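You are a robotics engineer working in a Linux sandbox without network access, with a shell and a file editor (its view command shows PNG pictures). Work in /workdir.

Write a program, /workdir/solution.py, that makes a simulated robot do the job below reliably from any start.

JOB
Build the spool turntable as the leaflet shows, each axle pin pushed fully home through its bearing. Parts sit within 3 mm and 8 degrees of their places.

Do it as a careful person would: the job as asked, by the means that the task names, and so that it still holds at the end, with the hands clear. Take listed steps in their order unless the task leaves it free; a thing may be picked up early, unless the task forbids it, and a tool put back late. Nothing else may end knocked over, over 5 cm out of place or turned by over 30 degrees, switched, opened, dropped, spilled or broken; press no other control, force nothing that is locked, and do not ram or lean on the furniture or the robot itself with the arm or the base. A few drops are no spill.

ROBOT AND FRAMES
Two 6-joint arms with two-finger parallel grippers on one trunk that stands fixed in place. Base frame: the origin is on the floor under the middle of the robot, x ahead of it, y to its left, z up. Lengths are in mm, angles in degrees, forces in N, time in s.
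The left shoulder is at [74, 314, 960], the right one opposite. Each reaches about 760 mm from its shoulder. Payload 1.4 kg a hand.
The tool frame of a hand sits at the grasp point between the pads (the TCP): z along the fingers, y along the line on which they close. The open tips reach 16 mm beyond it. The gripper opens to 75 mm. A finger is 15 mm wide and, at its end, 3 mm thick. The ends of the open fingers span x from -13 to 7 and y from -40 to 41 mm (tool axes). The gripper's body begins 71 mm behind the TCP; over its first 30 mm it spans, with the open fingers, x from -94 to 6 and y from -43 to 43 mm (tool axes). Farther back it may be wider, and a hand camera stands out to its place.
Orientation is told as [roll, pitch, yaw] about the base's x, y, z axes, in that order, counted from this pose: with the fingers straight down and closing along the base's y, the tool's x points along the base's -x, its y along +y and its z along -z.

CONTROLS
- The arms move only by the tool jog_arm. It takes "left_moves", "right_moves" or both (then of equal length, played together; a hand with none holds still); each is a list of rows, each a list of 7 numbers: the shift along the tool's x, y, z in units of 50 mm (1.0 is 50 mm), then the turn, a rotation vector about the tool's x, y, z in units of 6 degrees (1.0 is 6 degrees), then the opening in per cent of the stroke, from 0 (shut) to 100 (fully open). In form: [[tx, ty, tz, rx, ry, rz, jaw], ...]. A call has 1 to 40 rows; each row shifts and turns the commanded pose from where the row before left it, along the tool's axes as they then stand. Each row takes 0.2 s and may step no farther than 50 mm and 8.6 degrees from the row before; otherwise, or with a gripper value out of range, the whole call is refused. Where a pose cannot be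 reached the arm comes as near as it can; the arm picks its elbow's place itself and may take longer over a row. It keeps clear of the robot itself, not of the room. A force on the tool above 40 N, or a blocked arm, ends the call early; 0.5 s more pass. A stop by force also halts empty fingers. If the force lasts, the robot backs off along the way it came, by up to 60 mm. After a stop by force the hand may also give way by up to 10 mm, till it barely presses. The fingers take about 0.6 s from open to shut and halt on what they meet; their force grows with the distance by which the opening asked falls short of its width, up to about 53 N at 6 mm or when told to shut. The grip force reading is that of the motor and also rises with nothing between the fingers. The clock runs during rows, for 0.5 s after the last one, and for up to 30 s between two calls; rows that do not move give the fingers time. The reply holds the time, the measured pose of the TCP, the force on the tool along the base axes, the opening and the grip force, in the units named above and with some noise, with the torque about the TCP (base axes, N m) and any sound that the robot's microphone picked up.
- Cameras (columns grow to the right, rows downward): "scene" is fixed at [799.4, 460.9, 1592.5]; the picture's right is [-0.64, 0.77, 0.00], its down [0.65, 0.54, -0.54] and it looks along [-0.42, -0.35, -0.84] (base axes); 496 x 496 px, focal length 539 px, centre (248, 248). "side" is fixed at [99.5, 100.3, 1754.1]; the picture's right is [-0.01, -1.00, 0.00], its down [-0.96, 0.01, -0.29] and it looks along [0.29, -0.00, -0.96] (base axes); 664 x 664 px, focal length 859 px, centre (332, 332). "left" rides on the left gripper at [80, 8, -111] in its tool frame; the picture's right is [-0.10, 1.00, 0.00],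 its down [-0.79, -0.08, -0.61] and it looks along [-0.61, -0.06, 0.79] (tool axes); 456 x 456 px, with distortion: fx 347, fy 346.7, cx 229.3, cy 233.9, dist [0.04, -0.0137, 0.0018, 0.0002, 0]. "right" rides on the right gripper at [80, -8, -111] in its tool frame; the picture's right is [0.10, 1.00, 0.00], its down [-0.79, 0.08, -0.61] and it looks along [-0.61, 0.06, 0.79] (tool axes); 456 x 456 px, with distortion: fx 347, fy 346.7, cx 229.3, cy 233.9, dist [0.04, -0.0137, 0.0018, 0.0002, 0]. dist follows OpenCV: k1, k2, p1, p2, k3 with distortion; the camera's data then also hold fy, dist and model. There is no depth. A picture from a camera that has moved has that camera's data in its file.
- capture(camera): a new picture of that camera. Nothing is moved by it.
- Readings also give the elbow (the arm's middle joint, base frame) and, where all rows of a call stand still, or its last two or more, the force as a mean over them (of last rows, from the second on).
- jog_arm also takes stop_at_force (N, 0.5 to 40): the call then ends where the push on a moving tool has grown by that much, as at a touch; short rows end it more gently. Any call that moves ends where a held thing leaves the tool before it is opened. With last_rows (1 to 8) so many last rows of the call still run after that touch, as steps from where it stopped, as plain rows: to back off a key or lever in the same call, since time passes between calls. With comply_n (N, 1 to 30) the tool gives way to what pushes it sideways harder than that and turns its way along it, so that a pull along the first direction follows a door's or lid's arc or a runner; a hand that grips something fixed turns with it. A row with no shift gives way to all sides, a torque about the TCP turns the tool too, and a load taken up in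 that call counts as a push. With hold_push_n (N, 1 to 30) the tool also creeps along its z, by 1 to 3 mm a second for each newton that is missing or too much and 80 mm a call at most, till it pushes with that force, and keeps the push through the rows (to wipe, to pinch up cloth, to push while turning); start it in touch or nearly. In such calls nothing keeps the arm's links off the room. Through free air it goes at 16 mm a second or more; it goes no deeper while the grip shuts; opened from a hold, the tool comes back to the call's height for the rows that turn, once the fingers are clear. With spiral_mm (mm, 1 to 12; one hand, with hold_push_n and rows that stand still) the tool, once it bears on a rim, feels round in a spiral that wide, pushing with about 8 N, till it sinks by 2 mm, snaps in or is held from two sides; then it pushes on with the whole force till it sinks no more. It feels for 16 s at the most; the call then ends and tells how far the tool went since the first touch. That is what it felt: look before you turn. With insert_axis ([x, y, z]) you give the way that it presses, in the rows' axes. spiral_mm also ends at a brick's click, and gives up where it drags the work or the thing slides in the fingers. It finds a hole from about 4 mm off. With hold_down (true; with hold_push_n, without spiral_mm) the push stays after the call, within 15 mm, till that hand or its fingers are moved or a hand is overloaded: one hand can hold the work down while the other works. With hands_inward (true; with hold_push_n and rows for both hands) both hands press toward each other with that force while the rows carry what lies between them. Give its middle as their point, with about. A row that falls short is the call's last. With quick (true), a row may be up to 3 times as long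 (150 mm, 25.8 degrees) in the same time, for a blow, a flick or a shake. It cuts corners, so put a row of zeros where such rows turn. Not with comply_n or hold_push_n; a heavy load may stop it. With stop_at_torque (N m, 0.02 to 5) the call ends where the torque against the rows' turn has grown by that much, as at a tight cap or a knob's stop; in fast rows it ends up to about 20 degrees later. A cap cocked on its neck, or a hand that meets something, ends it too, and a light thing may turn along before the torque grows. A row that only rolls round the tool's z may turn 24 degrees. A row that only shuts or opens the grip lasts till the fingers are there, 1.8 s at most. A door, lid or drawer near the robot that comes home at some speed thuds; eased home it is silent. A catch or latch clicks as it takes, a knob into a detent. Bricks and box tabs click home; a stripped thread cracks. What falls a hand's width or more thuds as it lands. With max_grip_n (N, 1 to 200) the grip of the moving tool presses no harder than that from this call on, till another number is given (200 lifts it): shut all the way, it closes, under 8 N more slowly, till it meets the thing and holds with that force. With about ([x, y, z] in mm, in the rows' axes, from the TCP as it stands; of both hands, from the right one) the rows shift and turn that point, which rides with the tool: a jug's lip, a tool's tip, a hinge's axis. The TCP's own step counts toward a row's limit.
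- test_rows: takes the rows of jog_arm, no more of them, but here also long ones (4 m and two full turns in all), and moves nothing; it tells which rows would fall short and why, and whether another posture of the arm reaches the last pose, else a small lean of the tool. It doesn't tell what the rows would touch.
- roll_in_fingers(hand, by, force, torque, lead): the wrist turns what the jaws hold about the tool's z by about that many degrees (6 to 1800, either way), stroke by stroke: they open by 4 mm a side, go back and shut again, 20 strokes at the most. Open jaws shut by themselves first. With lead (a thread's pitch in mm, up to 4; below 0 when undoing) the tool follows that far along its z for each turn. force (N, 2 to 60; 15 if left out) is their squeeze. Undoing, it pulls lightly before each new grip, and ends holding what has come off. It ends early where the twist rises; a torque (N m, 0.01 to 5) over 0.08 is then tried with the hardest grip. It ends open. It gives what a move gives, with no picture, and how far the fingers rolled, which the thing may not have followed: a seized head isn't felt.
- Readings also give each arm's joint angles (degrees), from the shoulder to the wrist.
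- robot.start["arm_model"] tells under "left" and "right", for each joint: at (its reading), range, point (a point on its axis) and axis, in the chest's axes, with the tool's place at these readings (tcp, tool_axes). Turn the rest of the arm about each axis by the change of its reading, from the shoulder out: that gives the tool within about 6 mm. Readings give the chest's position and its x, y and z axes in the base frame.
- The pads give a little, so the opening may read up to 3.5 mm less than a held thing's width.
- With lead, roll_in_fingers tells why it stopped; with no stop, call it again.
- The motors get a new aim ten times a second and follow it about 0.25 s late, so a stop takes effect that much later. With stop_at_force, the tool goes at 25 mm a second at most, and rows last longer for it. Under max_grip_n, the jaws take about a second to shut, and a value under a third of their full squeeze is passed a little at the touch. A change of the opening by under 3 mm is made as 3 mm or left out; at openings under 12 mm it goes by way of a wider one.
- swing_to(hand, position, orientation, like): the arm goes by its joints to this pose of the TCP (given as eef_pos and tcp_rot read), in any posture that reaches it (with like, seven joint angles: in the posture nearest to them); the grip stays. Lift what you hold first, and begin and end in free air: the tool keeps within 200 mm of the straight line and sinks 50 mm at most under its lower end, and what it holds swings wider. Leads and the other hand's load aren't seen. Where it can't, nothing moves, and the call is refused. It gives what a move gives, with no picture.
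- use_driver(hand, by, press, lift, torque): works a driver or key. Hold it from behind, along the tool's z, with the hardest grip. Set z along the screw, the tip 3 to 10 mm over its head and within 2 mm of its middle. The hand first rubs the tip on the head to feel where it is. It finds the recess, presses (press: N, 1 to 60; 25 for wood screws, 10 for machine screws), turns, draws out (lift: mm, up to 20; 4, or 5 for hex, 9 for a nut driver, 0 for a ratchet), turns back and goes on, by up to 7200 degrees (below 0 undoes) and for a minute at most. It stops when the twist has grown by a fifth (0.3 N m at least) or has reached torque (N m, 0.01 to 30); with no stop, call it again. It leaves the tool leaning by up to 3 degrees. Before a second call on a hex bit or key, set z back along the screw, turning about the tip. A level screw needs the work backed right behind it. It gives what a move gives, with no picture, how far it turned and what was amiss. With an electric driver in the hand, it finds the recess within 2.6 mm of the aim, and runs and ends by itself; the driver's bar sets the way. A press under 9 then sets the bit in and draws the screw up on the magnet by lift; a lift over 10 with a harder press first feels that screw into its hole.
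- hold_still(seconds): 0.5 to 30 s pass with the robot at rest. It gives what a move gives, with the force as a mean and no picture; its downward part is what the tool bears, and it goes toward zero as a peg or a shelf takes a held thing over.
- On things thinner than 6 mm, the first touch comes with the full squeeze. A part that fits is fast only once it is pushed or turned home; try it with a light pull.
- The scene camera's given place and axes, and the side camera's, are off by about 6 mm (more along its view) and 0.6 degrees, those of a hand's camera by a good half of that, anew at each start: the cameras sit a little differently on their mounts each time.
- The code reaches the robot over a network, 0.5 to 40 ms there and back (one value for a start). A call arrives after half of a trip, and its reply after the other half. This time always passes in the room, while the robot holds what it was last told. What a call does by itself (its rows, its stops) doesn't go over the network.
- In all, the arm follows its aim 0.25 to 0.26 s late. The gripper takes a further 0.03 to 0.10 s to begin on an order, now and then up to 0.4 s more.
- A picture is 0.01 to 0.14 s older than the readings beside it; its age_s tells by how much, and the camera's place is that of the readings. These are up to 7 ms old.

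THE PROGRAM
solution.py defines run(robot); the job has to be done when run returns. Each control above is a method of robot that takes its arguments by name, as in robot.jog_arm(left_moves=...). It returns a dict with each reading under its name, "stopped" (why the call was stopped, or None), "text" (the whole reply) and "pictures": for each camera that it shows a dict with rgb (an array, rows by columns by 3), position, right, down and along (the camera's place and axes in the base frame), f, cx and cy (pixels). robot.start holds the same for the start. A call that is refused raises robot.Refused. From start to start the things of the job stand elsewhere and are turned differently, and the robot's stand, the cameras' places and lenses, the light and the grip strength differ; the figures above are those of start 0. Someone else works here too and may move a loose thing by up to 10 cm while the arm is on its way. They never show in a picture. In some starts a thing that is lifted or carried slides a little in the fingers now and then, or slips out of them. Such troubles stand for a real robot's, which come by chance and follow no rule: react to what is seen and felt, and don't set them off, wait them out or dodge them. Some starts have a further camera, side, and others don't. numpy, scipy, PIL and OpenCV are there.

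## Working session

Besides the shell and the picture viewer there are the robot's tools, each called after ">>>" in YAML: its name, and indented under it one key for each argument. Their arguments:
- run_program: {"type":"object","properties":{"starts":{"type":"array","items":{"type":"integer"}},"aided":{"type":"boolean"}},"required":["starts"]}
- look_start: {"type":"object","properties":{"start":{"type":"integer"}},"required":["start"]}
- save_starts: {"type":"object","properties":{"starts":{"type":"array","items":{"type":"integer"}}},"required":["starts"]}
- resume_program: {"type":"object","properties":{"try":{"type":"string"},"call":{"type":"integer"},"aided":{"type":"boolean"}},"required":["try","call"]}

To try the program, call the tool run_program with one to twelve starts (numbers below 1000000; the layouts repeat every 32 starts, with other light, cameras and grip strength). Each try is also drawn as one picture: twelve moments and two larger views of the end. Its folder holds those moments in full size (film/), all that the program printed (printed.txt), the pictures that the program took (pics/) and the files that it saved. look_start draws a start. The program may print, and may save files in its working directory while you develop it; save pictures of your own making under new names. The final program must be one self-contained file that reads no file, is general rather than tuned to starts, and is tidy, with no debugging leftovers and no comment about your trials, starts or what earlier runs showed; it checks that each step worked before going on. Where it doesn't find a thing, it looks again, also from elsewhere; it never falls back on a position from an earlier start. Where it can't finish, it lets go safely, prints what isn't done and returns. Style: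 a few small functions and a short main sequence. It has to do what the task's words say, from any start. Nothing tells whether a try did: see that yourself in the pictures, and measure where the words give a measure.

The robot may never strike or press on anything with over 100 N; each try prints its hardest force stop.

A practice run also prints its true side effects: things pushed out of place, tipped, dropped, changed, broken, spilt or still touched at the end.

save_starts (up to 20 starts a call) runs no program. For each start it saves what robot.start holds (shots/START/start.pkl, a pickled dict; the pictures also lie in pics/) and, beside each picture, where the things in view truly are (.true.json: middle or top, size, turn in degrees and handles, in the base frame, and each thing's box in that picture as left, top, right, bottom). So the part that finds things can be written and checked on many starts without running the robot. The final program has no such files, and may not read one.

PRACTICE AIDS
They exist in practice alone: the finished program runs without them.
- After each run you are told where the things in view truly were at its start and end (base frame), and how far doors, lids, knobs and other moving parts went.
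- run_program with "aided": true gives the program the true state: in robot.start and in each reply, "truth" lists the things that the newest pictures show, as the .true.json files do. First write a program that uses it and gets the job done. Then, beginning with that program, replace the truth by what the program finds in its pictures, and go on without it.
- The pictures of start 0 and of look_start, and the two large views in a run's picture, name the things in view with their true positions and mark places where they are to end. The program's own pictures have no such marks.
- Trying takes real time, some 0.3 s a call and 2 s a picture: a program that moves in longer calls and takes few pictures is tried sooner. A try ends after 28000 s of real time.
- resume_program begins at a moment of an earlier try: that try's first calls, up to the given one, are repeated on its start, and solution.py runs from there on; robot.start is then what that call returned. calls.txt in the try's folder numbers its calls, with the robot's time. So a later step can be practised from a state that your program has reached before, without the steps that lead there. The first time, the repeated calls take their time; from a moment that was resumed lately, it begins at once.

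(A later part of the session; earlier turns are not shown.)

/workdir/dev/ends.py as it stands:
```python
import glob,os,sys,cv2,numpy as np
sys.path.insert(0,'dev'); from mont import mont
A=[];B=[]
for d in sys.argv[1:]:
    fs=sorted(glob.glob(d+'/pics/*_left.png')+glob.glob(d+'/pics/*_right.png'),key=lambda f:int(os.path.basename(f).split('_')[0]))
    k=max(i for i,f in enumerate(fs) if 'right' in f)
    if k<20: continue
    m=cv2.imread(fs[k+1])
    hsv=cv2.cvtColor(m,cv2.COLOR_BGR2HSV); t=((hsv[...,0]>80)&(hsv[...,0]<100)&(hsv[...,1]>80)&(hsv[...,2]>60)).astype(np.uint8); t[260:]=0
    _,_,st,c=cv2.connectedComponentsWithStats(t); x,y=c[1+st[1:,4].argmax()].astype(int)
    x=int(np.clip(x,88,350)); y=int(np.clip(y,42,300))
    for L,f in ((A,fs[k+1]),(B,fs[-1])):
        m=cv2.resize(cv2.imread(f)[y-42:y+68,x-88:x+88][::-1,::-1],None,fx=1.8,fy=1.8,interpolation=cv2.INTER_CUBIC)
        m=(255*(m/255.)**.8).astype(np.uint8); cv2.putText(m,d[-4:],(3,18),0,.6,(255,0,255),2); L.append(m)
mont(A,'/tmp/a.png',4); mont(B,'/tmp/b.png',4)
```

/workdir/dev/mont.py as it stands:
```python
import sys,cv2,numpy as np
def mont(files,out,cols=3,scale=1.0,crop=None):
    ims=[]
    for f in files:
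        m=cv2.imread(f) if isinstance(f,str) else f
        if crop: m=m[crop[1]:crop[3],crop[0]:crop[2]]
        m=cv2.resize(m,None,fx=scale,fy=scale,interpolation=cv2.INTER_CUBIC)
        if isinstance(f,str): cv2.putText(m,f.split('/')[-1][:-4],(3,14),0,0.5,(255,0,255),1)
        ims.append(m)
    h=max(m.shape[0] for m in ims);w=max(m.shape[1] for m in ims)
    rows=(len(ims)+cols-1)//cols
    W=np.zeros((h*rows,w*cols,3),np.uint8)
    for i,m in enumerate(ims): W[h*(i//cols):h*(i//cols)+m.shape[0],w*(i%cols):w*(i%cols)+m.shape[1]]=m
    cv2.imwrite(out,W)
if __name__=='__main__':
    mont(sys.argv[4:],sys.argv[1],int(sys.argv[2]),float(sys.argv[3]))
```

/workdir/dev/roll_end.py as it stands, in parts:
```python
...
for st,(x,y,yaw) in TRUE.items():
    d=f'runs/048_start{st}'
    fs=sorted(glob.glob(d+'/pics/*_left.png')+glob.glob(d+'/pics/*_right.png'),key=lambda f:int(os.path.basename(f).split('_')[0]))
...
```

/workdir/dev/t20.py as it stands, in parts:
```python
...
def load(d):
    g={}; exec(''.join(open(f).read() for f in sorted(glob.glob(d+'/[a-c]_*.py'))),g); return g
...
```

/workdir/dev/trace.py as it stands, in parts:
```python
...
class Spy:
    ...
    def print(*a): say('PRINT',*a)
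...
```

>>> run_program:
  starts: [4233,4234,4235,4236,4237,4238,4239,4240,4241,4242,4243,4259]

```text
start 4233: the program ran to its end; ended at 1001 s after 463 calls; force stops 0; side effects: none; picture: runs/052_start4233/film.png
truly, at the start (base frame, mm): teal turntable base middle [390.0, 62.0, 748.0], turned -154.0 degrees; skate bearing middle [529.0, 175.0, 750.0], turned -144.0 degrees; yellow axle pin middle [398.0, 295.0, 745.0], turned -108.0 degrees; skate bearing middle [530.0, 129.0, 750.0], turned -145.0 degrees; yellow axle pin middle [384.0, 251.0, 745.0], turned -108.0 degrees; skate bearing middle [531.0, 83.0, 750.0], turned -145.0 degrees; yellow axle pin middle [369.0, 207.0, 745.0], turned -108.0 degrees; skate bearing middle [533.0, 39.0, 751.0], turned -88.0 degrees; orange spool platter middle [500.0, -159.0, 746.0], turned 149.0 degrees; pin board middle [383.0, 251.0, 736.0], turned -108.0 degrees; bearing stand middle [531.0, 107.0, 741.0], turned -88.0 degrees
truly, at the end (base frame, mm): teal turntable base middle [409.0, -11.0, 748.0], turned -73.0 degrees; skate bearing middle [453.0, 3.0, 746.0], turned -73.0 degrees; yellow axle pin middle [460.0, 6.0, 747.0], turned 110.0 degrees; skate bearing middle [375.0, 20.0, 747.0], turned -127.0 degrees; yellow axle pin middle [370.0, 25.0, 747.0], turned -132.0 degrees; skate bearing middle [399.0, -55.0, 746.0], turned -12.0 degrees; yellow axle pin middle [398.0, -63.0, 747.0], turned -11.0 degrees; skate bearing middle [409.0, -11.0, 761.0], turned -102.0 degrees; orange spool platter middle [409.0, -11.0, 774.0], turned 172.0 degrees; pin board middle [383.0, 251.0, 736.0], turned -108.0 degrees; red scrap tray middle [510.0, 570.0, 741.0], turned -90.0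 degrees; bearing stand middle [529.0, 107.0, 741.0], turned -88.0 degrees
Trying again: the base is not where it was.

start 4234: the program ran to its end; ended at 975 s after 458 calls; force stops 0; side effects: none; picture: runs/052_start4234/film.png
truly, at the start (base frame, mm): teal turntable base middle [575.0, -143.0, 748.0], turned -94.0 degrees; skate bearing middle [589.0, 179.0, 750.0], turned -167.0 degrees; yellow axle pin middle [435.0, 160.0, 745.0], turned -113.0 degrees; skate bearing middle [573.0, 136.0, 750.0], turned -168.0 degrees; yellow axle pin middle [417.0, 118.0, 745.0], turned -113.0 degrees; skate bearing middle [556.0, 93.0, 750.0], turned -168.0 degrees; yellow axle pin middle [399.0, 75.0, 745.0], turned -113.0 degrees; skate bearing middle [541.0, 52.0, 751.0], turned -111.0 degrees; orange spool platter middle [502.0, -337.0, 746.0], turned -105.0 degrees; knurled collar middle [450.0, 650.0, 736.0], turned -90.0 degrees; blue silicone sock middle [520.0, 600.0, 744.0], turned -90.0 degrees; red scrap tray middle [560.0, 470.0, 741.0], turned -90.0 degrees; orange cooling duct middle [610.0, 610.0, 748.0], turned -90.0 degrees; pin board middle [417.0, 118.0, 736.0], turned -113.0 degrees
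truly, at the end (base frame, mm): teal turntable base middle [448.0, -58.0, 748.0], turned 50.0 degrees; skate bearing middle [413.0, -29.0, 746.0], turned 50.0 degrees; yellow axle pin middle [498.0, -40.0, 747.0], turned 112.0 degrees; skate bearing middle [491.0, -43.0, 746.0], turned 110.0 degrees; yellow axle pin middle [407.0, -24.0, 747.0], turned -129.0 degrees; skate bearing middle [440.0, -103.0, 746.0], turned 170.0 degrees; yellow axle pin middle [439.0, -111.0, 747.0], turned -10.0 degrees; skate bearing middle [448.0, -59.0, 761.0], turned -123.0 degrees; orange spool platter middle [447.0, -59.0, 774.0], turned -68.0 degrees; pin board middle [417.0, 118.0, 736.0], turned -113.0 degrees; red scrap tray middle [560.0, 470.0, 741.0], turned -90.0 degrees

start 4235: the program ran to its end; ended at 853 s after 387 calls; force stops 0; side effects: none; picture: runs/052_start4235/film.png
truly, at the start (base frame, mm): teal turntable base middle [380.0, 62.0, 748.0], turned -110.0 degrees; skate bearing middle [505.0, 287.0, 750.0], turned -133.0 degrees; yellow axle pin middle [378.0, 372.0, 745.0], turned -102.0 degrees; skate bearing middle [515.0, 242.0, 750.0], turned -134.0 degrees; yellow axle pin middle [368.0, 327.0, 745.0], turned -102.0 degrees; skate bearing middle [525.0, 197.0, 750.0], turned -135.0 degrees; yellow axle pin middle [358.0, 282.0, 745.0], turned -102.0 degrees; skate bearing middle [534.0, 154.0, 751.0], turned -78.0 degrees; orange spool platter middle [357.0, -172.0, 746.0], turned -117.0 degrees; pin board middle [368.0, 327.0, 736.0], turned -102.0 degrees; bearing stand middle [520.0, 220.0, 741.0], turned -78.0 degrees; turntable leaflet middle [679.0, 285.0, 863.0], turned -90.0 degrees; red scrap tray middle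 [460.0, 620.0, 741.0], turned -90.0 degrees
truly, at the end (base frame, mm): teal turntable base middle [430.0, 55.0, 748.0], turned 55.0 degrees; skate bearing middle [393.0, 81.0, 746.0], turned -124.0 degrees; yellow axle pin middle [478.0, 77.0, 747.0], turned 114.0 degrees; skate bearing middle [471.0, 74.0, 746.0], turned -65.0 degrees; yellow axle pin middle [386.0, 85.0, 747.0], turned -125.0 degrees; skate bearing middle [426.0, 9.0, 746.0], turned 175.0 degrees; yellow axle pin middle [426.0, 1.0, 747.0], turned -4.0 degrees; skate bearing middle [430.0, 54.0, 761.0], turned -94.0 degrees; orange spool platter middle [430.0, 54.0, 774.0], turned -96.0 degrees; pin board middle [368.0, 327.0, 736.0], turned -102.0 degrees; bearing stand middle [519.0, 221.0, 741.0], turned -78.0 degrees; red scrap tray middle [460.0, 620.0, 741.0], turned -90.0 degrees; turntable leaflet middle [679.0, 285.0, 863.0], turned -90.0 degrees
Trying again: stopped in row 11 (left hand): the held thing left the tool; the commanded pose is now the measured one.
Trying again: the upright bearing has dropped into a seat of the base.

start 4236: the program ran to its end; ended at 814 s after 370 calls; force stops 0; side effects: none; picture: runs/052_start4236/film.png
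truly, at the start (base frame, mm): teal turntable base middle [522.0, 68.0, 748.0], turned 89.0 degrees; skate bearing middle [607.0, 317.0, 750.0], turned -156.0 degrees; yellow axle pin middle [497.0, 328.0, 745.0], turned -96.0 degrees; skate bearing middle [599.0, 271.0, 750.0], turned -157.0 degrees; yellow axle pin middle [493.0, 283.0, 745.0], turned -96.0 degrees; skate bearing middle [591.0, 226.0, 750.0], turned -157.0 degrees; yellow axle pin middle [488.0, 237.0, 745.0], turned -96.0 degrees; skate bearing middle [583.0, 183.0, 751.0], turned -100.0 degrees; orange spool platter middle [518.0, -133.0, 746.0], turned 143.0 degrees; pin board middle [492.0, 283.0, 736.0], turned -96.0 degrees; bearing stand middle [595.0, 250.0, 741.0], turned -100.0 degrees
truly, at the end (base frame, mm): teal turntable base middle [500.0, 53.0, 748.0], turned -175.0 degrees; skate bearing middle [458.0, 73.0, 746.0], turned -115.0 degrees; yellow axle pin middle [543.0, 83.0, 747.0], turned 124.0 degrees; skate bearing middle [538.0, 79.0, 746.0], turned 125.0 degrees; yellow axle pin middle [452.0, 76.0, 747.0], turned -117.0 degrees; skate bearing middle [503.0, 8.0, 746.0], turned -175.0 degrees; yellow axle pin middle [504.0, 0.0, 747.0], turned 5.0 degrees; skate bearing middle [499.0, 53.0, 761.0], turned -118.0 degrees; orange spool platter middle [499.0, 53.0, 774.0], turned 162.0 degrees; pin board middle [492.0, 283.0, 736.0], turned -96.0 degrees; bearing stand middle [593.0, 250.0, 741.0], turned -101.0 degrees

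start 4237: the program ran to its end; ended at 926 s after 416 calls; force stops 0; side effects: none; picture: runs/052_start4237/film.png
truly, at the start (base frame, mm): teal turntable base middle [449.0, -52.0, 748.0], turned -29.0 degrees; skate bearing middle [574.0, 211.0, 750.0], turned -160.0 degrees; yellow axle pin middle [375.0, 243.0, 745.0], turned -93.0 degrees; skate bearing middle [563.0, 167.0, 750.0], turned -161.0 degrees; yellow axle pin middle [372.0, 197.0, 745.0], turned -93.0 degrees; skate bearing middle [552.0, 122.0, 750.0], turned -161.0 degrees; yellow axle pin middle [370.0, 151.0, 745.0], turned -93.0 degrees; skate bearing middle [541.0, 79.0, 751.0], turned -104.0 degrees; orange spool platter middle [495.0, -252.0, 746.0], turned 171.0 degrees; pin board middle [372.0, 197.0, 736.0], turned -93.0 degrees; bearing stand middle [557.0, 145.0, 741.0], turned -104.0 degrees; turntable leaflet middle [729.0, 185.0, 863.0], turned -90.0 degrees; red scrap tray middle [510.0, 520.0, 741.0], turned -90.0 degrees
truly, at the end (base frame, mm): teal turntable base middle [405.0, -7.0, 748.0], turned 166.0 degrees; skate bearing middle [372.0, 25.0, 746.0], turned 46.0 degrees; yellow axle pin middle [392.0, -58.0, 747.0], turned -14.0 degrees; skate bearing middle [394.0, -51.0, 746.0], turned -13.0 degrees; yellow axle pin middle [367.0, 30.0, 747.0], turned -135.0 degrees; skate bearing middle [449.0, 6.0, 746.0], turned -74.0 degrees; yellow axle pin middle [456.0, 8.0, 747.0], turned 107.0 degrees; skate bearing middle [405.0, -6.0, 761.0], turned -123.0 degrees; orange spool platter middle [404.0, -6.0, 774.0], turned -150.0 degrees; pin board middle [372.0, 197.0, 736.0], turned -93.0 degrees; red scrap tray middle [510.0, 520.0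, 741.0], turned -90.0 degrees; blue silicone sock middle [470.0, 650.0, 744.0], turned -90.0 degrees; knurled collar middle [400.0, 700.0, 736.0], turned -90.0 degrees; bearing stand middle [557.0, 145.0, 741.0], turned -105.0 degrees
Trying again: stopped in row 5 (right hand): the held thing left the tool; the commanded pose is now the measured one.

start 4238: the program ran to its end; ended at 918 s after 421 calls; force stops 0; side effects: none; picture: runs/052_start4238/film.png
truly, at the start (base frame, mm): teal turntable base middle [386.0, -46.0, 748.0], turned -107.0 degrees; skate bearing middle [508.0, 99.0, 750.0], turned -131.0 degrees; yellow axle pin middle [341.0, 192.0, 745.0], turned -77.0 degrees; skate bearing middle [520.0, 54.0, 750.0], turned -131.0 degrees; yellow axle pin middle [351.0, 147.0, 745.0], turned -77.0 degrees; skate bearing middle [532.0, 10.0, 750.0], turned -132.0 degrees; yellow axle pin middle [361.0, 102.0, 745.0], turned -77.0 degrees; skate bearing middle [544.0, -32.0, 751.0], turned -75.0 degrees; orange spool platter middle [487.0, -339.0, 746.0], turned -44.0 degrees; pin board middle [351.0, 147.0, 736.0], turned -77.0 degrees; bearing stand middle [526.0, 33.0, 741.0], turned -75.0 degrees; winder leaflet middle [731.0, -290.0, 863.0], turned 90.0 degrees; turntable leaflet middle [729.0, 135.0, 863.0], turned -90.0 degrees; red scrap tray middle [510.0, 470.0, 741.0], turned -90.0 degrees
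truly, at the end (base frame, mm): teal turntable base middle [411.0, -22.0, 748.0], turned 166.0 degrees; skate bearing middle [378.0, 9.0, 747.0], turned -135.0 degrees; yellow axle pin middle [398.0, -74.0, 747.0], turned -13.0 degrees; skate bearing middle [400.0, -67.0, 746.0], turned -13.0 degrees; yellow axle pin middle [373.0, 14.0, 747.0], turned -134.0 degrees; skate bearing middle [455.0, -10.0, 746.0], turned -74.0 degrees; yellow axle pin middle [462.0, -8.0, 747.0], turned 105.0 degrees; skate bearing middle [411.0, -22.0, 761.0], turned -82.0 degrees; orange spool platter middle [411.0, -22.0, 774.0], turned 1.0 degrees; pin board middle [351.0, 147.0, 736.0], turned -77.0 degrees; red scrap tray middle [510.0, 470.0, 741.0], turned -90.0 degrees

start 4239: the program ran to its end; ended at 891 s after 416 calls; force stops 0; side effects: none; picture: runs/052_start4239/film.png
truly, at the start (base frame, mm): teal turntable base middle [537.0, 15.0, 748.0], turned 29.0 degrees; skate bearing middle [583.0, 331.0, 750.0], turned -147.0 degrees; yellow axle pin middle [486.0, 255.0, 745.0], turned -115.0 degrees; skate bearing middle [582.0, 285.0, 750.0], turned -148.0 degrees; yellow axle pin middle [467.0, 213.0, 745.0], turned -115.0 degrees; skate bearing middle [580.0, 239.0, 750.0], turned -148.0 degrees; yellow axle pin middle [447.0, 171.0, 745.0], turned -115.0 degrees; skate bearing middle [579.0, 195.0, 751.0], turned -92.0 degrees; orange spool platter middle [555.0, -168.0, 746.0], turned 165.0 degrees; pin board middle [466.0, 213.0, 736.0], turned -115.0 degrees; knurled collar middle [500.0, 750.0, 736.0], turned -90.0 degrees
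truly, at the end (base frame, mm): teal turntable base middle [502.0, 6.0, 748.0], turned 174.0 degrees; skate bearing middle [464.0, 33.0, 746.0], turned 54.0 degrees; yellow axle pin middle [550.0, 28.0, 747.0], turned 113.0 degrees; skate bearing middle [543.0, 25.0, 746.0], turned 114.0 degrees; yellow axle pin middle [459.0, 37.0, 747.0], turned -126.0 degrees; skate bearing middle [497.0, -40.0, 746.0], turned -5.0 degrees; yellow axle pin middle [496.0, -47.0, 747.0], turned -8.0 degrees; skate bearing middle [501.0, 6.0, 761.0], turned -115.0 degrees; orange spool platter middle [501.0, 6.0, 774.0], turned -175.0 degrees; pin board middle [466.0, 213.0, 736.0], turned -115.0 degrees; bearing stand middle [580.0, 263.0, 741.0], turned -91.0 degrees; red scrap tray middle [610.0, 570.0, 741.0], turned -90.0 degrees
Trying again: the left hand did not get into line with the base.

start 4240: the program ran to its end; ended at 1025 s after 468 calls; force stops 0; side effects: none; picture: runs/052_start4240/film.png
truly, at the start (base frame, mm): teal turntable base middle [431.0, 129.0, 748.0], turned -114.0 degrees; skate bearing middle [483.0, 427.0, 750.0], turned -127.0 degrees; yellow axle pin middle [371.0, 433.0, 745.0], turned -81.0 degrees; skate bearing middle [498.0, 384.0, 750.0], turned -127.0 degrees; yellow axle pin middle [378.0, 388.0, 745.0], turned -81.0 degrees; skate bearing middle [513.0, 340.0, 750.0], turned -128.0 degrees; yellow axle pin middle [386.0, 342.0, 745.0], turned -81.0 degrees; skate bearing middle [527.0, 298.0, 751.0], turned -71.0 degrees; orange spool platter middle [457.0, -101.0, 746.0], turned 4.0 degrees; pin board middle [378.0, 388.0, 736.0], turned -81.0 degrees; bearing stand middle [505.0, 363.0, 741.0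], turned -71.0 degrees; turntable leaflet middle [679.0, 335.0, 863.0], turned -90.0 degrees
truly, at the end (base frame, mm): teal turntable base middle [445.0, 74.0, 748.0], turned 58.0 degrees; skate bearing middle [407.0, 98.0, 746.0], turned 58.0 degrees; yellow axle pin middle [492.0, 99.0, 747.0], turned 118.0 degrees; skate bearing middle [486.0, 96.0, 746.0], turned -62.0 degrees; yellow axle pin middle [400.0, 102.0, 747.0], turned -122.0 degrees; skate bearing middle [444.0, 28.0, 746.0], turned -1.0 degrees; yellow axle pin middle [444.0, 21.0, 747.0], turned -2.0 degrees; skate bearing middle [445.0, 74.0, 761.0], turned -100.0 degrees; orange spool platter middle [445.0, 74.0, 774.0], turned 21.0 degrees; pin board middle [378.0, 388.0, 736.0], turned -81.0 degrees; bearing stand middle [505.0, 363.0, 741.0], turned -71.0 degrees; red scrap tray middle [460.0, 670.0, 741.0], turned -90.0 degrees; turntable leaflet middle [679.0, 335.0, 863.0], turned -90.0 degrees
Trying again: the pin did not go in.
Trying again: the pin did not go in.

start 4241: the program ran to its end; ended at 801 s after 371 calls; force stops 0; side effects: none; picture: runs/052_start4241/film.png
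truly, at the start (base frame, mm): teal turntable base middle [465.0, 146.0, 748.0], turned 110.0 degrees; skate bearing middle [660.0, 279.0, 750.0], turned -168.0 degrees; yellow axle pin middle [478.0, 389.0, 745.0], turned -90.0 degrees; skate bearing middle [643.0, 236.0, 750.0], turned -168.0 degrees; yellow axle pin middle [478.0, 343.0, 745.0], turned -90.0 degrees; skate bearing middle [626.0, 193.0, 750.0], turned -169.0 degrees; yellow axle pin middle [478.0, 297.0, 745.0], turned -90.0 degrees; skate bearing middle [609.0, 152.0, 751.0], turned -112.0 degrees; orange spool platter middle [523.0, -93.0, 746.0], turned 27.0 degrees; pin board middle [477.0, 343.0, 736.0], turned -90.0 degrees
truly, at the end (base frame, mm): teal turntable base middle [495.0, 81.0, 748.0], turned -176.0 degrees; skate bearing middle [533.0, 106.0, 746.0], turned -57.0 degrees; yellow axle pin middle [539.0, 110.0, 747.0], turned 123.0 degrees; skate bearing middle [454.0, 101.0, 746.0], turned -116.0 degrees; yellow axle pin middle [447.0, 105.0, 747.0], turned -117.0 degrees; skate bearing middle [498.0, 35.0, 746.0], turned 4.0 degrees; yellow axle pin middle [498.0, 28.0, 747.0], turned 3.0 degrees; skate bearing middle [495.0, 81.0, 761.0], turned -124.0 degrees; orange spool platter middle [494.0, 81.0, 774.0], turned 43.0 degrees; pin board middle [477.0, 343.0, 736.0], turned -90.0 degrees

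start 4242: the program ran to its end; ended at 862 s after 397 calls; force stops 0; side effects: none; picture: runs/052_start4242/film.png
truly, at the start (base frame, mm): teal turntable base middle [423.0, 21.0, 748.0], turned 99.0 degrees; skate bearing middle [482.0, 324.0, 750.0], turned -142.0 degrees; yellow axle pin middle [358.0, 286.0, 745.0], turned -92.0 degrees; skate bearing middle [484.0, 279.0, 750.0], turned -143.0 degrees; yellow axle pin middle [356.0, 240.0, 745.0], turned -92.0 degrees; skate bearing middle [487.0, 233.0, 750.0], turned -143.0 degrees; yellow axle pin middle [354.0, 194.0, 745.0], turned -92.0 degrees; skate bearing middle [489.0, 189.0, 751.0], turned -87.0 degrees; orange spool platter middle [462.0, -200.0, 746.0], turned -156.0 degrees; pin board middle [356.0, 240.0, 736.0], turned -92.0 degrees; bearing stand middle [486.0, 257.0, 741.0], turned -87.0 degrees; turntable leaflet middle [729.0, 235.0, 863.0], turned -90.0 degrees
truly, at the end (base frame, mm): teal turntable base middle [428.0, 14.0, 748.0], turned 169.0 degrees; skate bearing middle [394.0, 44.0, 746.0], turned -131.0 degrees; yellow axle pin middle [478.0, 31.0, 747.0], turned 108.0 degrees; skate bearing middle [472.0, 29.0, 746.0], turned 109.0 degrees; yellow axle pin middle [388.0, 49.0, 747.0], turned -131.0 degrees; skate bearing middle [419.0, -31.0, 746.0], turned 168.0 degrees; yellow axle pin middle [418.0, -38.0, 747.0], turned -12.0 degrees; skate bearing middle [428.0, 14.0, 761.0], turned -113.0 degrees; orange spool platter middle [428.0, 14.0, 774.0], turned -144.0 degrees; pin board middle [356.0, 240.0, 736.0], turned -92.0 degrees; bearing stand middle [485.0, 257.0, 741.0], turned -87.0 degrees; red scrap tray middle [510.0, 570.0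, 741.0], turned -90.0 degrees; blue silicone sock middle [470.0, 700.0, 744.0], turned -90.0 degrees
Trying again: the platter is not where it was.

start 4243: the program ran to its end; ended at 1088 s after 505 calls; force stops 0; side effects: none; picture: runs/052_start4243/film.png
truly, at the start (base frame, mm): teal turntable base middle [344.0, 65.0, 748.0], turned 122.0 degrees; skate bearing middle [532.0, 249.0, 750.0], turned -166.0 degrees; yellow axle pin middle [303.0, 315.0, 745.0], turned -93.0 degrees; skate bearing middle [517.0, 206.0, 750.0], turned -166.0 degrees; yellow axle pin middle [301.0, 269.0, 745.0], turned -93.0 degrees; skate bearing middle [501.0, 163.0, 750.0], turned -167.0 degrees; yellow axle pin middle [298.0, 223.0, 745.0], turned -93.0 degrees; skate bearing middle [486.0, 121.0, 751.0], turned -110.0 degrees; orange spool platter middle [370.0, -216.0, 746.0], turned 168.0 degrees; pin board middle [300.0, 269.0, 736.0], turned -93.0 degrees; bearing stand middle [509.0, 185.0, 741.0], turned -110.0 degrees; turntable leaflet middle [679.0, 285.0, 863.0], turned -90.0 degrees; red scrap tray middle [460.0, 620.0, 741.0], turned -90.0 degrees
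truly, at the end (base frame, mm): teal turntable base middle [411.0, -5.0, 748.0], turned 49.0 degrees; skate bearing middle [377.0, 25.0, 746.0], turned 49.0 degrees; yellow axle pin middle [401.0, -57.0, 747.0], turned -10.0 degrees; skate bearing middle [403.0, -49.0, 746.0], turned 169.0 degrees; yellow axle pin middle [371.0, 30.0, 747.0], turned -131.0 degrees; skate bearing middle [454.0, 10.0, 746.0], turned 109.0 degrees; yellow axle pin middle [462.0, 13.0, 747.0], turned 110.0 degrees; skate bearing middle [411.0, -4.0, 761.0], turned -127.0 degrees; orange spool platter middle [411.0, -4.0, 774.0], turned -169.0 degrees; pin board middle [300.0, 269.0, 736.0], turned -93.0 degrees; bearing stand middle [509.0, 186.0, 741.0], turned -110.0 degrees; red scrap tray middle [460.0, 620.0, 741.0], turned -90.0 degrees; turntable leaflet middle [679.0, 285.0, 863.0], turned -90.0 degrees

start 4259: the program ran to its end; ended at 1091 s after 503 calls; force stops 0; side effects: none; picture: runs/052_start4259/film.png
truly, at the start (base frame, mm): teal turntable base middle [378.0, 39.0, 748.0], turned 131.0 degrees; skate bearing middle [512.0, 267.0, 750.0], turned -131.0 degrees; yellow axle pin middle [383.0, 294.0, 745.0], turned -72.0 degrees; skate bearing middle [524.0, 222.0, 750.0], turned -131.0 degrees; yellow axle pin middle [398.0, 250.0, 745.0], turned -72.0 degrees; skate bearing middle [536.0, 178.0, 750.0], turned -132.0 degrees; yellow axle pin middle [412.0, 207.0, 745.0], turned -72.0 degrees; skate bearing middle [547.0, 135.0, 751.0], turned -75.0 degrees; orange spool platter middle [486.0, -201.0, 746.0], turned 19.0 degrees; pin board middle [397.0, 250.0, 736.0], turned -72.0 degrees; bearing stand middle [530.0, 201.0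, 741.0], turned -75.0 degrees; turntable leaflet middle [729.0, 235.0, 863.0], turned -90.0 degrees; winder leaflet middle [731.0, -190.0, 863.0], turned 90.0 degrees
truly, at the end (base frame, mm): teal turntable base middle [444.0, 36.0, 748.0], turned 59.0 degrees; skate bearing middle [405.0, 60.0, 747.0], turned 54.0 degrees; yellow axle pin middle [443.0, -17.0, 747.0], turned -1.0 degrees; skate bearing middle [443.0, -9.0, 746.0], turned -1.0 degrees; yellow axle pin middle [399.0, 64.0, 747.0], turned -121.0 degrees; skate bearing middle [484.0, 58.0, 746.0], turned 120.0 degrees; yellow axle pin middle [491.0, 62.0, 747.0], turned 120.0 degrees; skate bearing middle [444.0, 36.0, 761.0], turned -91.0 degrees; orange spool platter middle [444.0, 36.0, 774.0], turned 48.0 degrees; pin board middle [397.0, 250.0, 736.0], turned -72.0 degrees; red scrap tray middle [510.0, 570.0, 741.0], turned -90.0 degrees; bearing stand middle [529.0, 203.0, 741.0], turned -75.0 degrees
```

```bash
cd /workdir && python3 - <<'E'
import numpy as np
D={4233:((409,-11),[(453,3),(375,20),(399,-55)],[(460,6),(370,25),(398,-63)],(409,-11)),
4234:((448,-58),[(413,-29),(491,-43),(440,-103)],[(498,-40),(407,-24),(439,-111)],(447,-59)),
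4235:((430,55),[(393,81),(471,74),(426,9)],[(478,77),(386,85),(426,1)],(430,54)),
4236:((500,53),[(458,73),(538,79),(503,8)],[(543,83),(452,76),(504,0)],(499,53)),
4237:((405,-7),[(372,25),(394,-51),(449,6)],[(392,-58),(367,30),(456,8)],(404,-6)),
4238:((411,-22),[(378,9),(400,-67),(455,-10)],[(398,-74),(373,14),(462,-8)],(411,-22)),
4239:((502,6),[(464,33),(543,25),(497,-40)],[(550,28),(459,37),(496,-47)],(501,6)),
4240:((445,74),[(407,98),(486,96),(444,28)],[(492,99),(400,102),(444,21)],(445,74)),
4241:((495,81),[(533,106),(454,101),(498,35)],[(539,110),(447,105),(498,28)],(494,81)),
4242:((428,14),[(394,44),(472,29),(419,-31)],[(478,31),(388,49),(418,-38)],(428,14)),
4243:((411,-5),[(377,25),(403,-49),(454,10)],[(401,-57),(371,30),(462,13)],(411,-4)),
4259:((444,36),[(405,60),(443,-9),(484,58)],[(443,-17),(399,64),(491,62)],(444,36))}
R=[[np.linalg.norm(np.subtract(a,b),axis=-1) for a in (w,p,[t])] for b,w,p,t in D.values()]
for i,n in enumerate(('wheel r','pin r','platter off')):
    x=np.concatenate([r[i] for r in R]); print(n,x.min().round(1),x.max().round(1))
E
python3 dev/ends.py runs/052_start*; python3 -c "
import cv2,numpy as np
cv2.imwrite('/tmp/m.png',np.vstack([cv2.imread('/tmp/a.png'),cv2.imread('/tmp/b.png')]))"
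```

```text
wheel r 44.7 46.6
pin r 52.3 54.1
platter off 0.0 1.4
```

View /tmp/m.png

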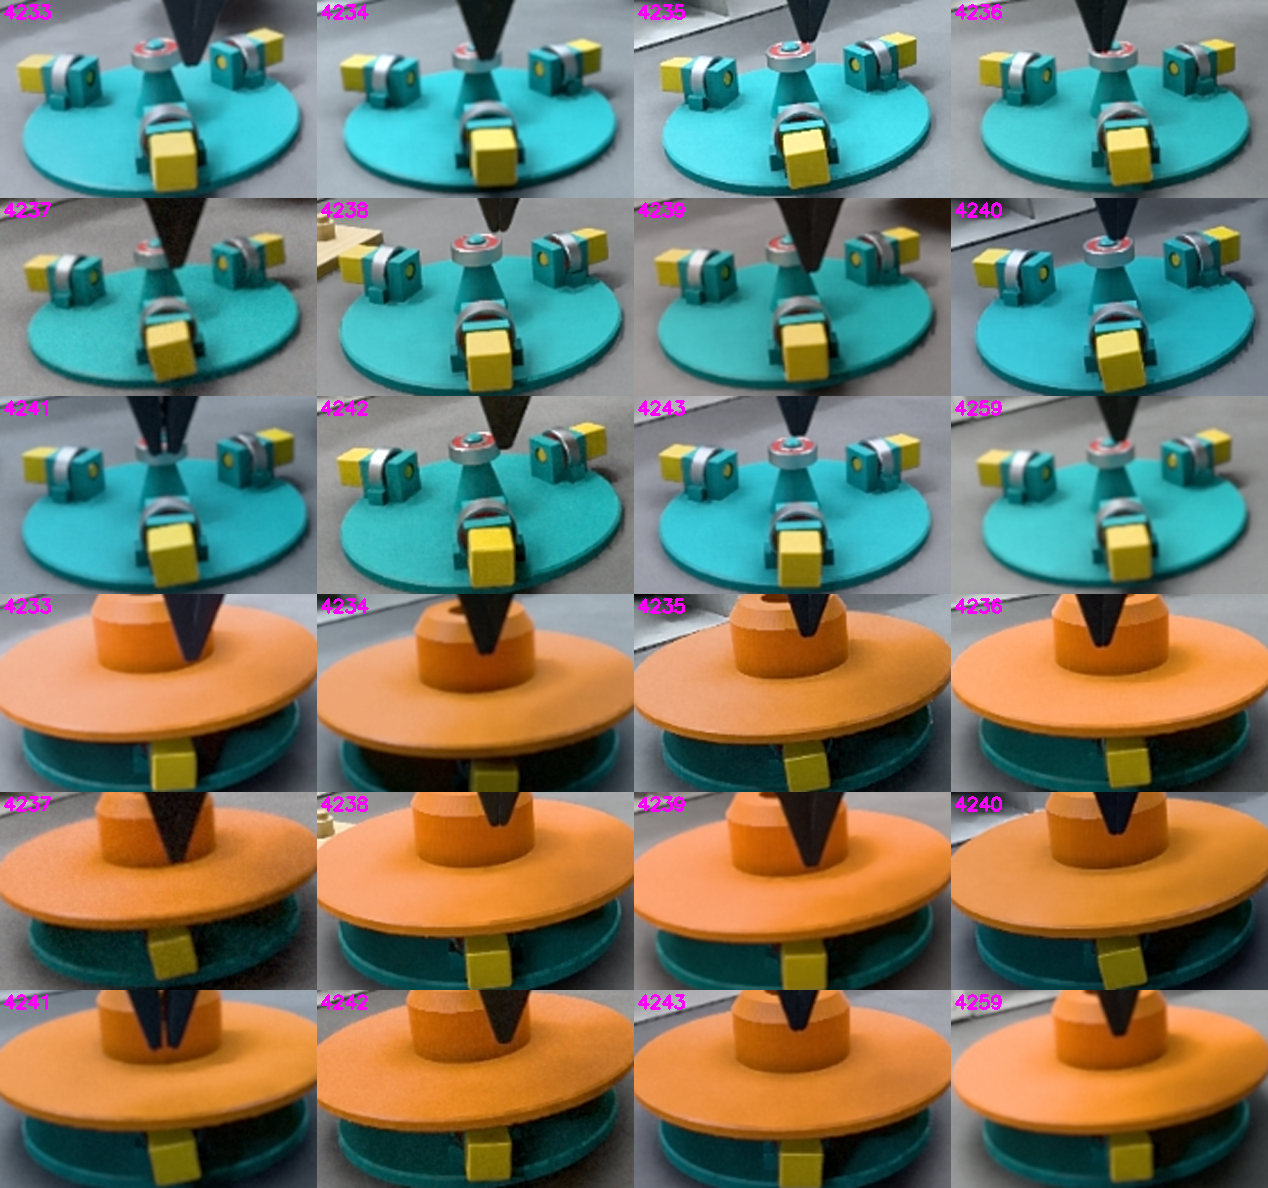

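```bash
cd /workdir && python3 - <<'E'
import re
s=open('dev/roll_end.py').read()
s=re.sub(r'TRUE=\{.*\}','TRUE={4233:(409,-11,-73),4234:(448,-58,50),4235:(430,55,55),4236:(500,53,-175),4237:(405,-7,166),4238:(411,-22,166),4239:(502,6,174),4240:(445,74,58),4241:(495,81,-176),4242:(428,14,169),4243:(411,-5,49),4259:(444,36,59)}',s).replace('048_start','052_start')
open('/tmp/r.py','w').write(s)
E
python3 /tmp/r.py | sed 's/, None//g'; ls runs/052_start4237/pics | grep right.png | tr '\n' ' '; python3 dev/mont.py /tmp/m.png 4 0.6 $(ls runs/052_start4237/pics/*_right.png | sed -n '2,9p')
```

```text
4233 q0.66 roll before: [5.4, 5.1] near pin at end: -1.8
4234 q0.65 roll before: [1.5, 6.7] near pin at end: None
4235 q0.75 roll before: [-3.3, -1.4] near pin at end: -2.9
4236 q0.72 roll before: [-3.5, -1.8] near pin at end: -3.4
4237 q0.62 roll before: [-9.2, 6.4] near pin at end: -10.5
4238 q0.76 roll before: [0.3, 4.9] near pin at end: -0.3
4239 q0.68 roll before: [2.6, -4.4, 4.2] near pin at end: 4.2
4240 q0.73 roll before: [-6.1] near pin at end: -6.6
4241 q0.61 roll before: [-8.4, -0.3] near pin at end: -5.6
4242 q0.73 roll before: [6.1, 3.3] near pin at end: 0.1
4243 q0.72 roll before: [1.0, 4.8] near pin at end: 2.9
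4259 q0.62 roll before: [1.8, 6.6] near pin at end: 1.3
000_right.png 004_right.png 016_right.png 018_right.png 022_right.png 029_right.png 400_right.png 402_right.png 405_right.png 416_right.png 418_right.png 421_right.png 444_right.png 446_right.png 448_right.png 
```

View /tmp/m.png

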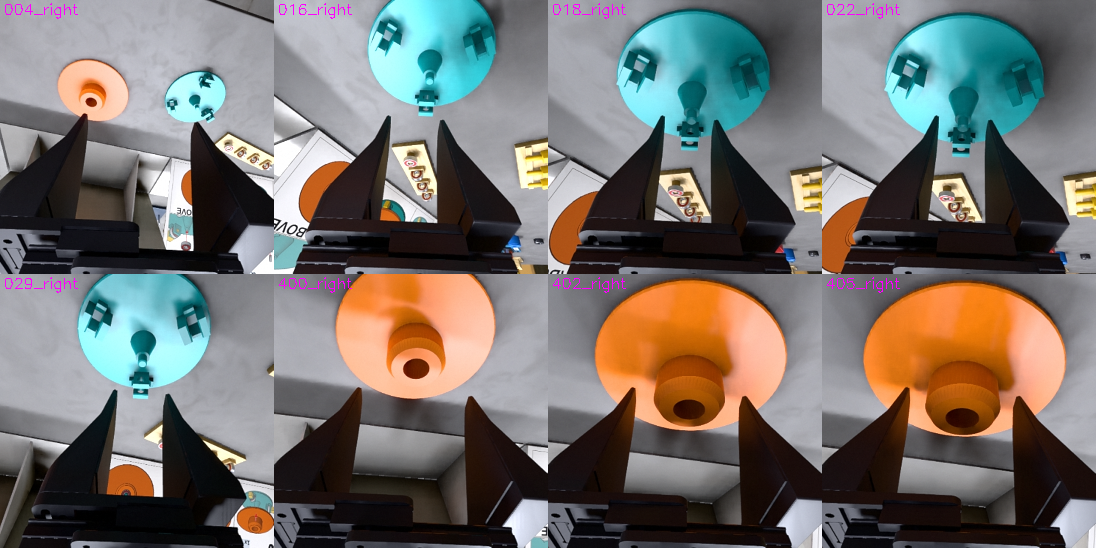

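```bash
cd /workdir; python3 - <<'E'
import glob,pickle,numpy as np,re
rows=[]
for d in sorted(glob.glob('runs/03[6-9]*')+glob.glob('runs/04[1-7]*')):
    try: log=pickle.load(open(d+'/log.pkl','rb')); tr=open(d+'/trace.txt').read()
    except Exception: continue
    m=re.findall(r"\[(\d+)\] = lower \['right'",tr)
    if len(m)!=1 or 'DROP of platter' in tr or 'Not done' in tr: continue
    def tilts(upto):
        for e in log[:upto][::-1]:
            p=[t for t in e[1].get('truth') or [] if 'axle pin' in t['name']]
            if len(p)==3: return [t['tilt'] for t in p]
    a,b=tilts(int(m[0])+1),tilts(len(log))
    if a and b: rows.append((a,b))
R=np.array(rows,float); R=abs((R+45)%90-45); print(R.shape)
for i,n in enumerate(('before platter','end')):
    print(n,'pct 50/75/90/97/100',np.percentile(R[:,i],[50,75,90,97,100]).round(1),'runs with any >8:',(R[:,i].max(1)>8).sum())
E
```

```text
(27, 2, 3)
before platter pct 50/75/90/97/100 [2. 2. 2. 2. 3.] runs with any >8: 0
end pct 50/75/90/97/100 [2. 2. 3. 3. 3.] runs with any >8: 0
```

```bash
cd /workdir && cut -c1-230 dev/mend.py; for r in 036 037 038 039 041 047; do python3 dev/mend.py $r 2>/dev/null | grep -v "drop" | grep -oE "(\|[^|]*) END.*" | sed 's/<[^>]*>//g' | cut -c1-90; done | head -30
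```

```text
import sys,glob,re,pickle
sys.path.insert(0,'dev'); from rolls import *
for d in sorted(glob.glob(f'runs/{sys.argv[1]}*')):
    L=pickle.load(open(d+'/log.pkl','rb')); out=[]
    for l in open(d+'/trace.txt'):
        m=re.match(r'\[(\d+)\] +seen_in pin \[(.*)\] p(\d)',l)
        if m: e=[float(x) for x in m[2].split()]; out.append(('|' if m[3]=='0' else '')+f'{-e[0]:.1f}/{e[3]:.0f}')
        if '= squeeze_pin' in l: out[-1]+='Z'
        if '= square_pin' in l: out[-1]+='Q'
        if '= shift_base' in l and out: out.append('SHIFT')
        if '== fit_bearing' in l: out.append('BRG')
        if 'PRINT' in l: out.append('<'+l.strip()[:90].replace('PRINT Trying again: ','')+'>')
    T=L[-1][1]['truth']; b=np.array(next(t for t in T if 'teal' in t['name'])['centre'])
    print(d[5:],' '.join(out),'END',[(roll(t),round(float(np.hypot(*(t['centre']-b)[:2])),1)) for t in T if 'axle' in t['name']])
|0.7/2 0.6/-1 0.4/-3 BRG END [(8, 52.6), (8, 52.6), (3, 52.6)]
|0.6/-5 0.7/0 0.8/5 BRG END [(10, 53.8), (15, 52.6), (15, 53.1)]
|0.4/-1 0.7/-2 0.8/1 BRG END [(8, 53.2), (0, 53.0), (2, 52.6)]
|1.0/4 0.7/-5 0.3/-5 BRG END [(3, 53.0), (8, 53.2), (1, 54.1)]
|0.9/1 1.0/-2 0.7/2 BRG END [(8, 52.6), (8, 53.3), (8, 52.9)]
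|0.8/4 0.8/-6 1.4/1 BRG END [(0, 53.7), (8, 53.0), (8, 53.2)]
|0.8/-2 0.7/1 0.3/4 BRG  END [(8, 53.0), (8, 53.0), (8, 53.2)]
|-0.0/-5 0.5/-1 0.4/3 BRG END [(8, 52.5), (8, 53.4), (8, 53.3)]
|1.0/-3 0.7/-1 0.5/2 BRG END [(0, 53.2), (1, 52.4), (8, 53.2)]
|0.7/2 0.8/3 1.0/2 BRG END [(8, 53.2), (3, 53.3), (0, 52.8)]
|1.1/1 0.4/-1 0.8/-5 BRG END [(15, 52.9), (8, 53.0), (0, 52.6)]
|0.4/-6 0.7/1 0.6/2 END [(1, 52.2), (0, 52.8)]
|0.8/-2 0.6/5 0.7/-1 END [(0, 53.9), (3, 53.0), (8, 52.9)]
|0.5/4 0.4/7 1.1/1 END [(1, 53.2), (8, 53.5), (15, 52.0)]
|0.5/0 0.5/-5 0.7/6 END [(3, 52.9), (2, 53.4), (8, 52.6)]
|0.4/-6 0.0/6 0.5/-1 END [(8, 53.2), (8, 53.3), (3, 52.8)]
|0.6/-3 0.9/1 0.1/0 END [(3, 52.6), (0, 53.4), (0, 52.9)]
|0.6/-5 0.7/4 0.3/4  END [(3, 52.2), (3, 53.3), (3, 52.8)]
|0.7/-1 0.9/5 0.7/4 END [(0, 52.9), (8, 53.0), (3, 52.6)]
|0.5/-1 0.6/3 0.3/5  END [(0, 52.2), (8, 53.0), (3, 53.2)]
|0.3/3 0.9/-2 0.7/0  END [(8, 53.1), (0, 52.6), (0, 53.8)]
|0.8/4 0.6/5 0.3/1 END [(8, 53.1), (0, 52.7), (3, 53.2)]
|0.5/-1 0.8/0 0.5/2  END [(0, 52.8), (3, 53.5), (3, 53.0)]
```

```bash
cd /workdir && cmp solution.py runs/052_start4259/solution.py && echo "identical to the tried program"; python3 -m py_compile solution.py && grep -nE "^(import|from) " solution.py; grep -nciE "truth|pickle|open\(|imwrite|inject|debug|todo" solution.py; grep -n "print(" solution.py; grep -oE "#  ?[a-z].*" solution.py | grep -iE "trial|start [0-9]|run [0-9]|earlier|showed"
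```

```text
identical to the tried program
6:from contextlib import suppress
7:from functools import lru_cache
8:from itertools import product
10:import cv2
11:import numpy as np
12:from numpy.linalg import inv, norm
13:from scipy.spatial import ConvexHull
14:from scipy.spatial.transform import Rotation
0
1253:        print("Not done: making sure that the pins are still home")
1410:            print(f"Trying again: {trouble}.")
1418:            print("Not done:", ", ".join(list(STEPS)[done:]))
```

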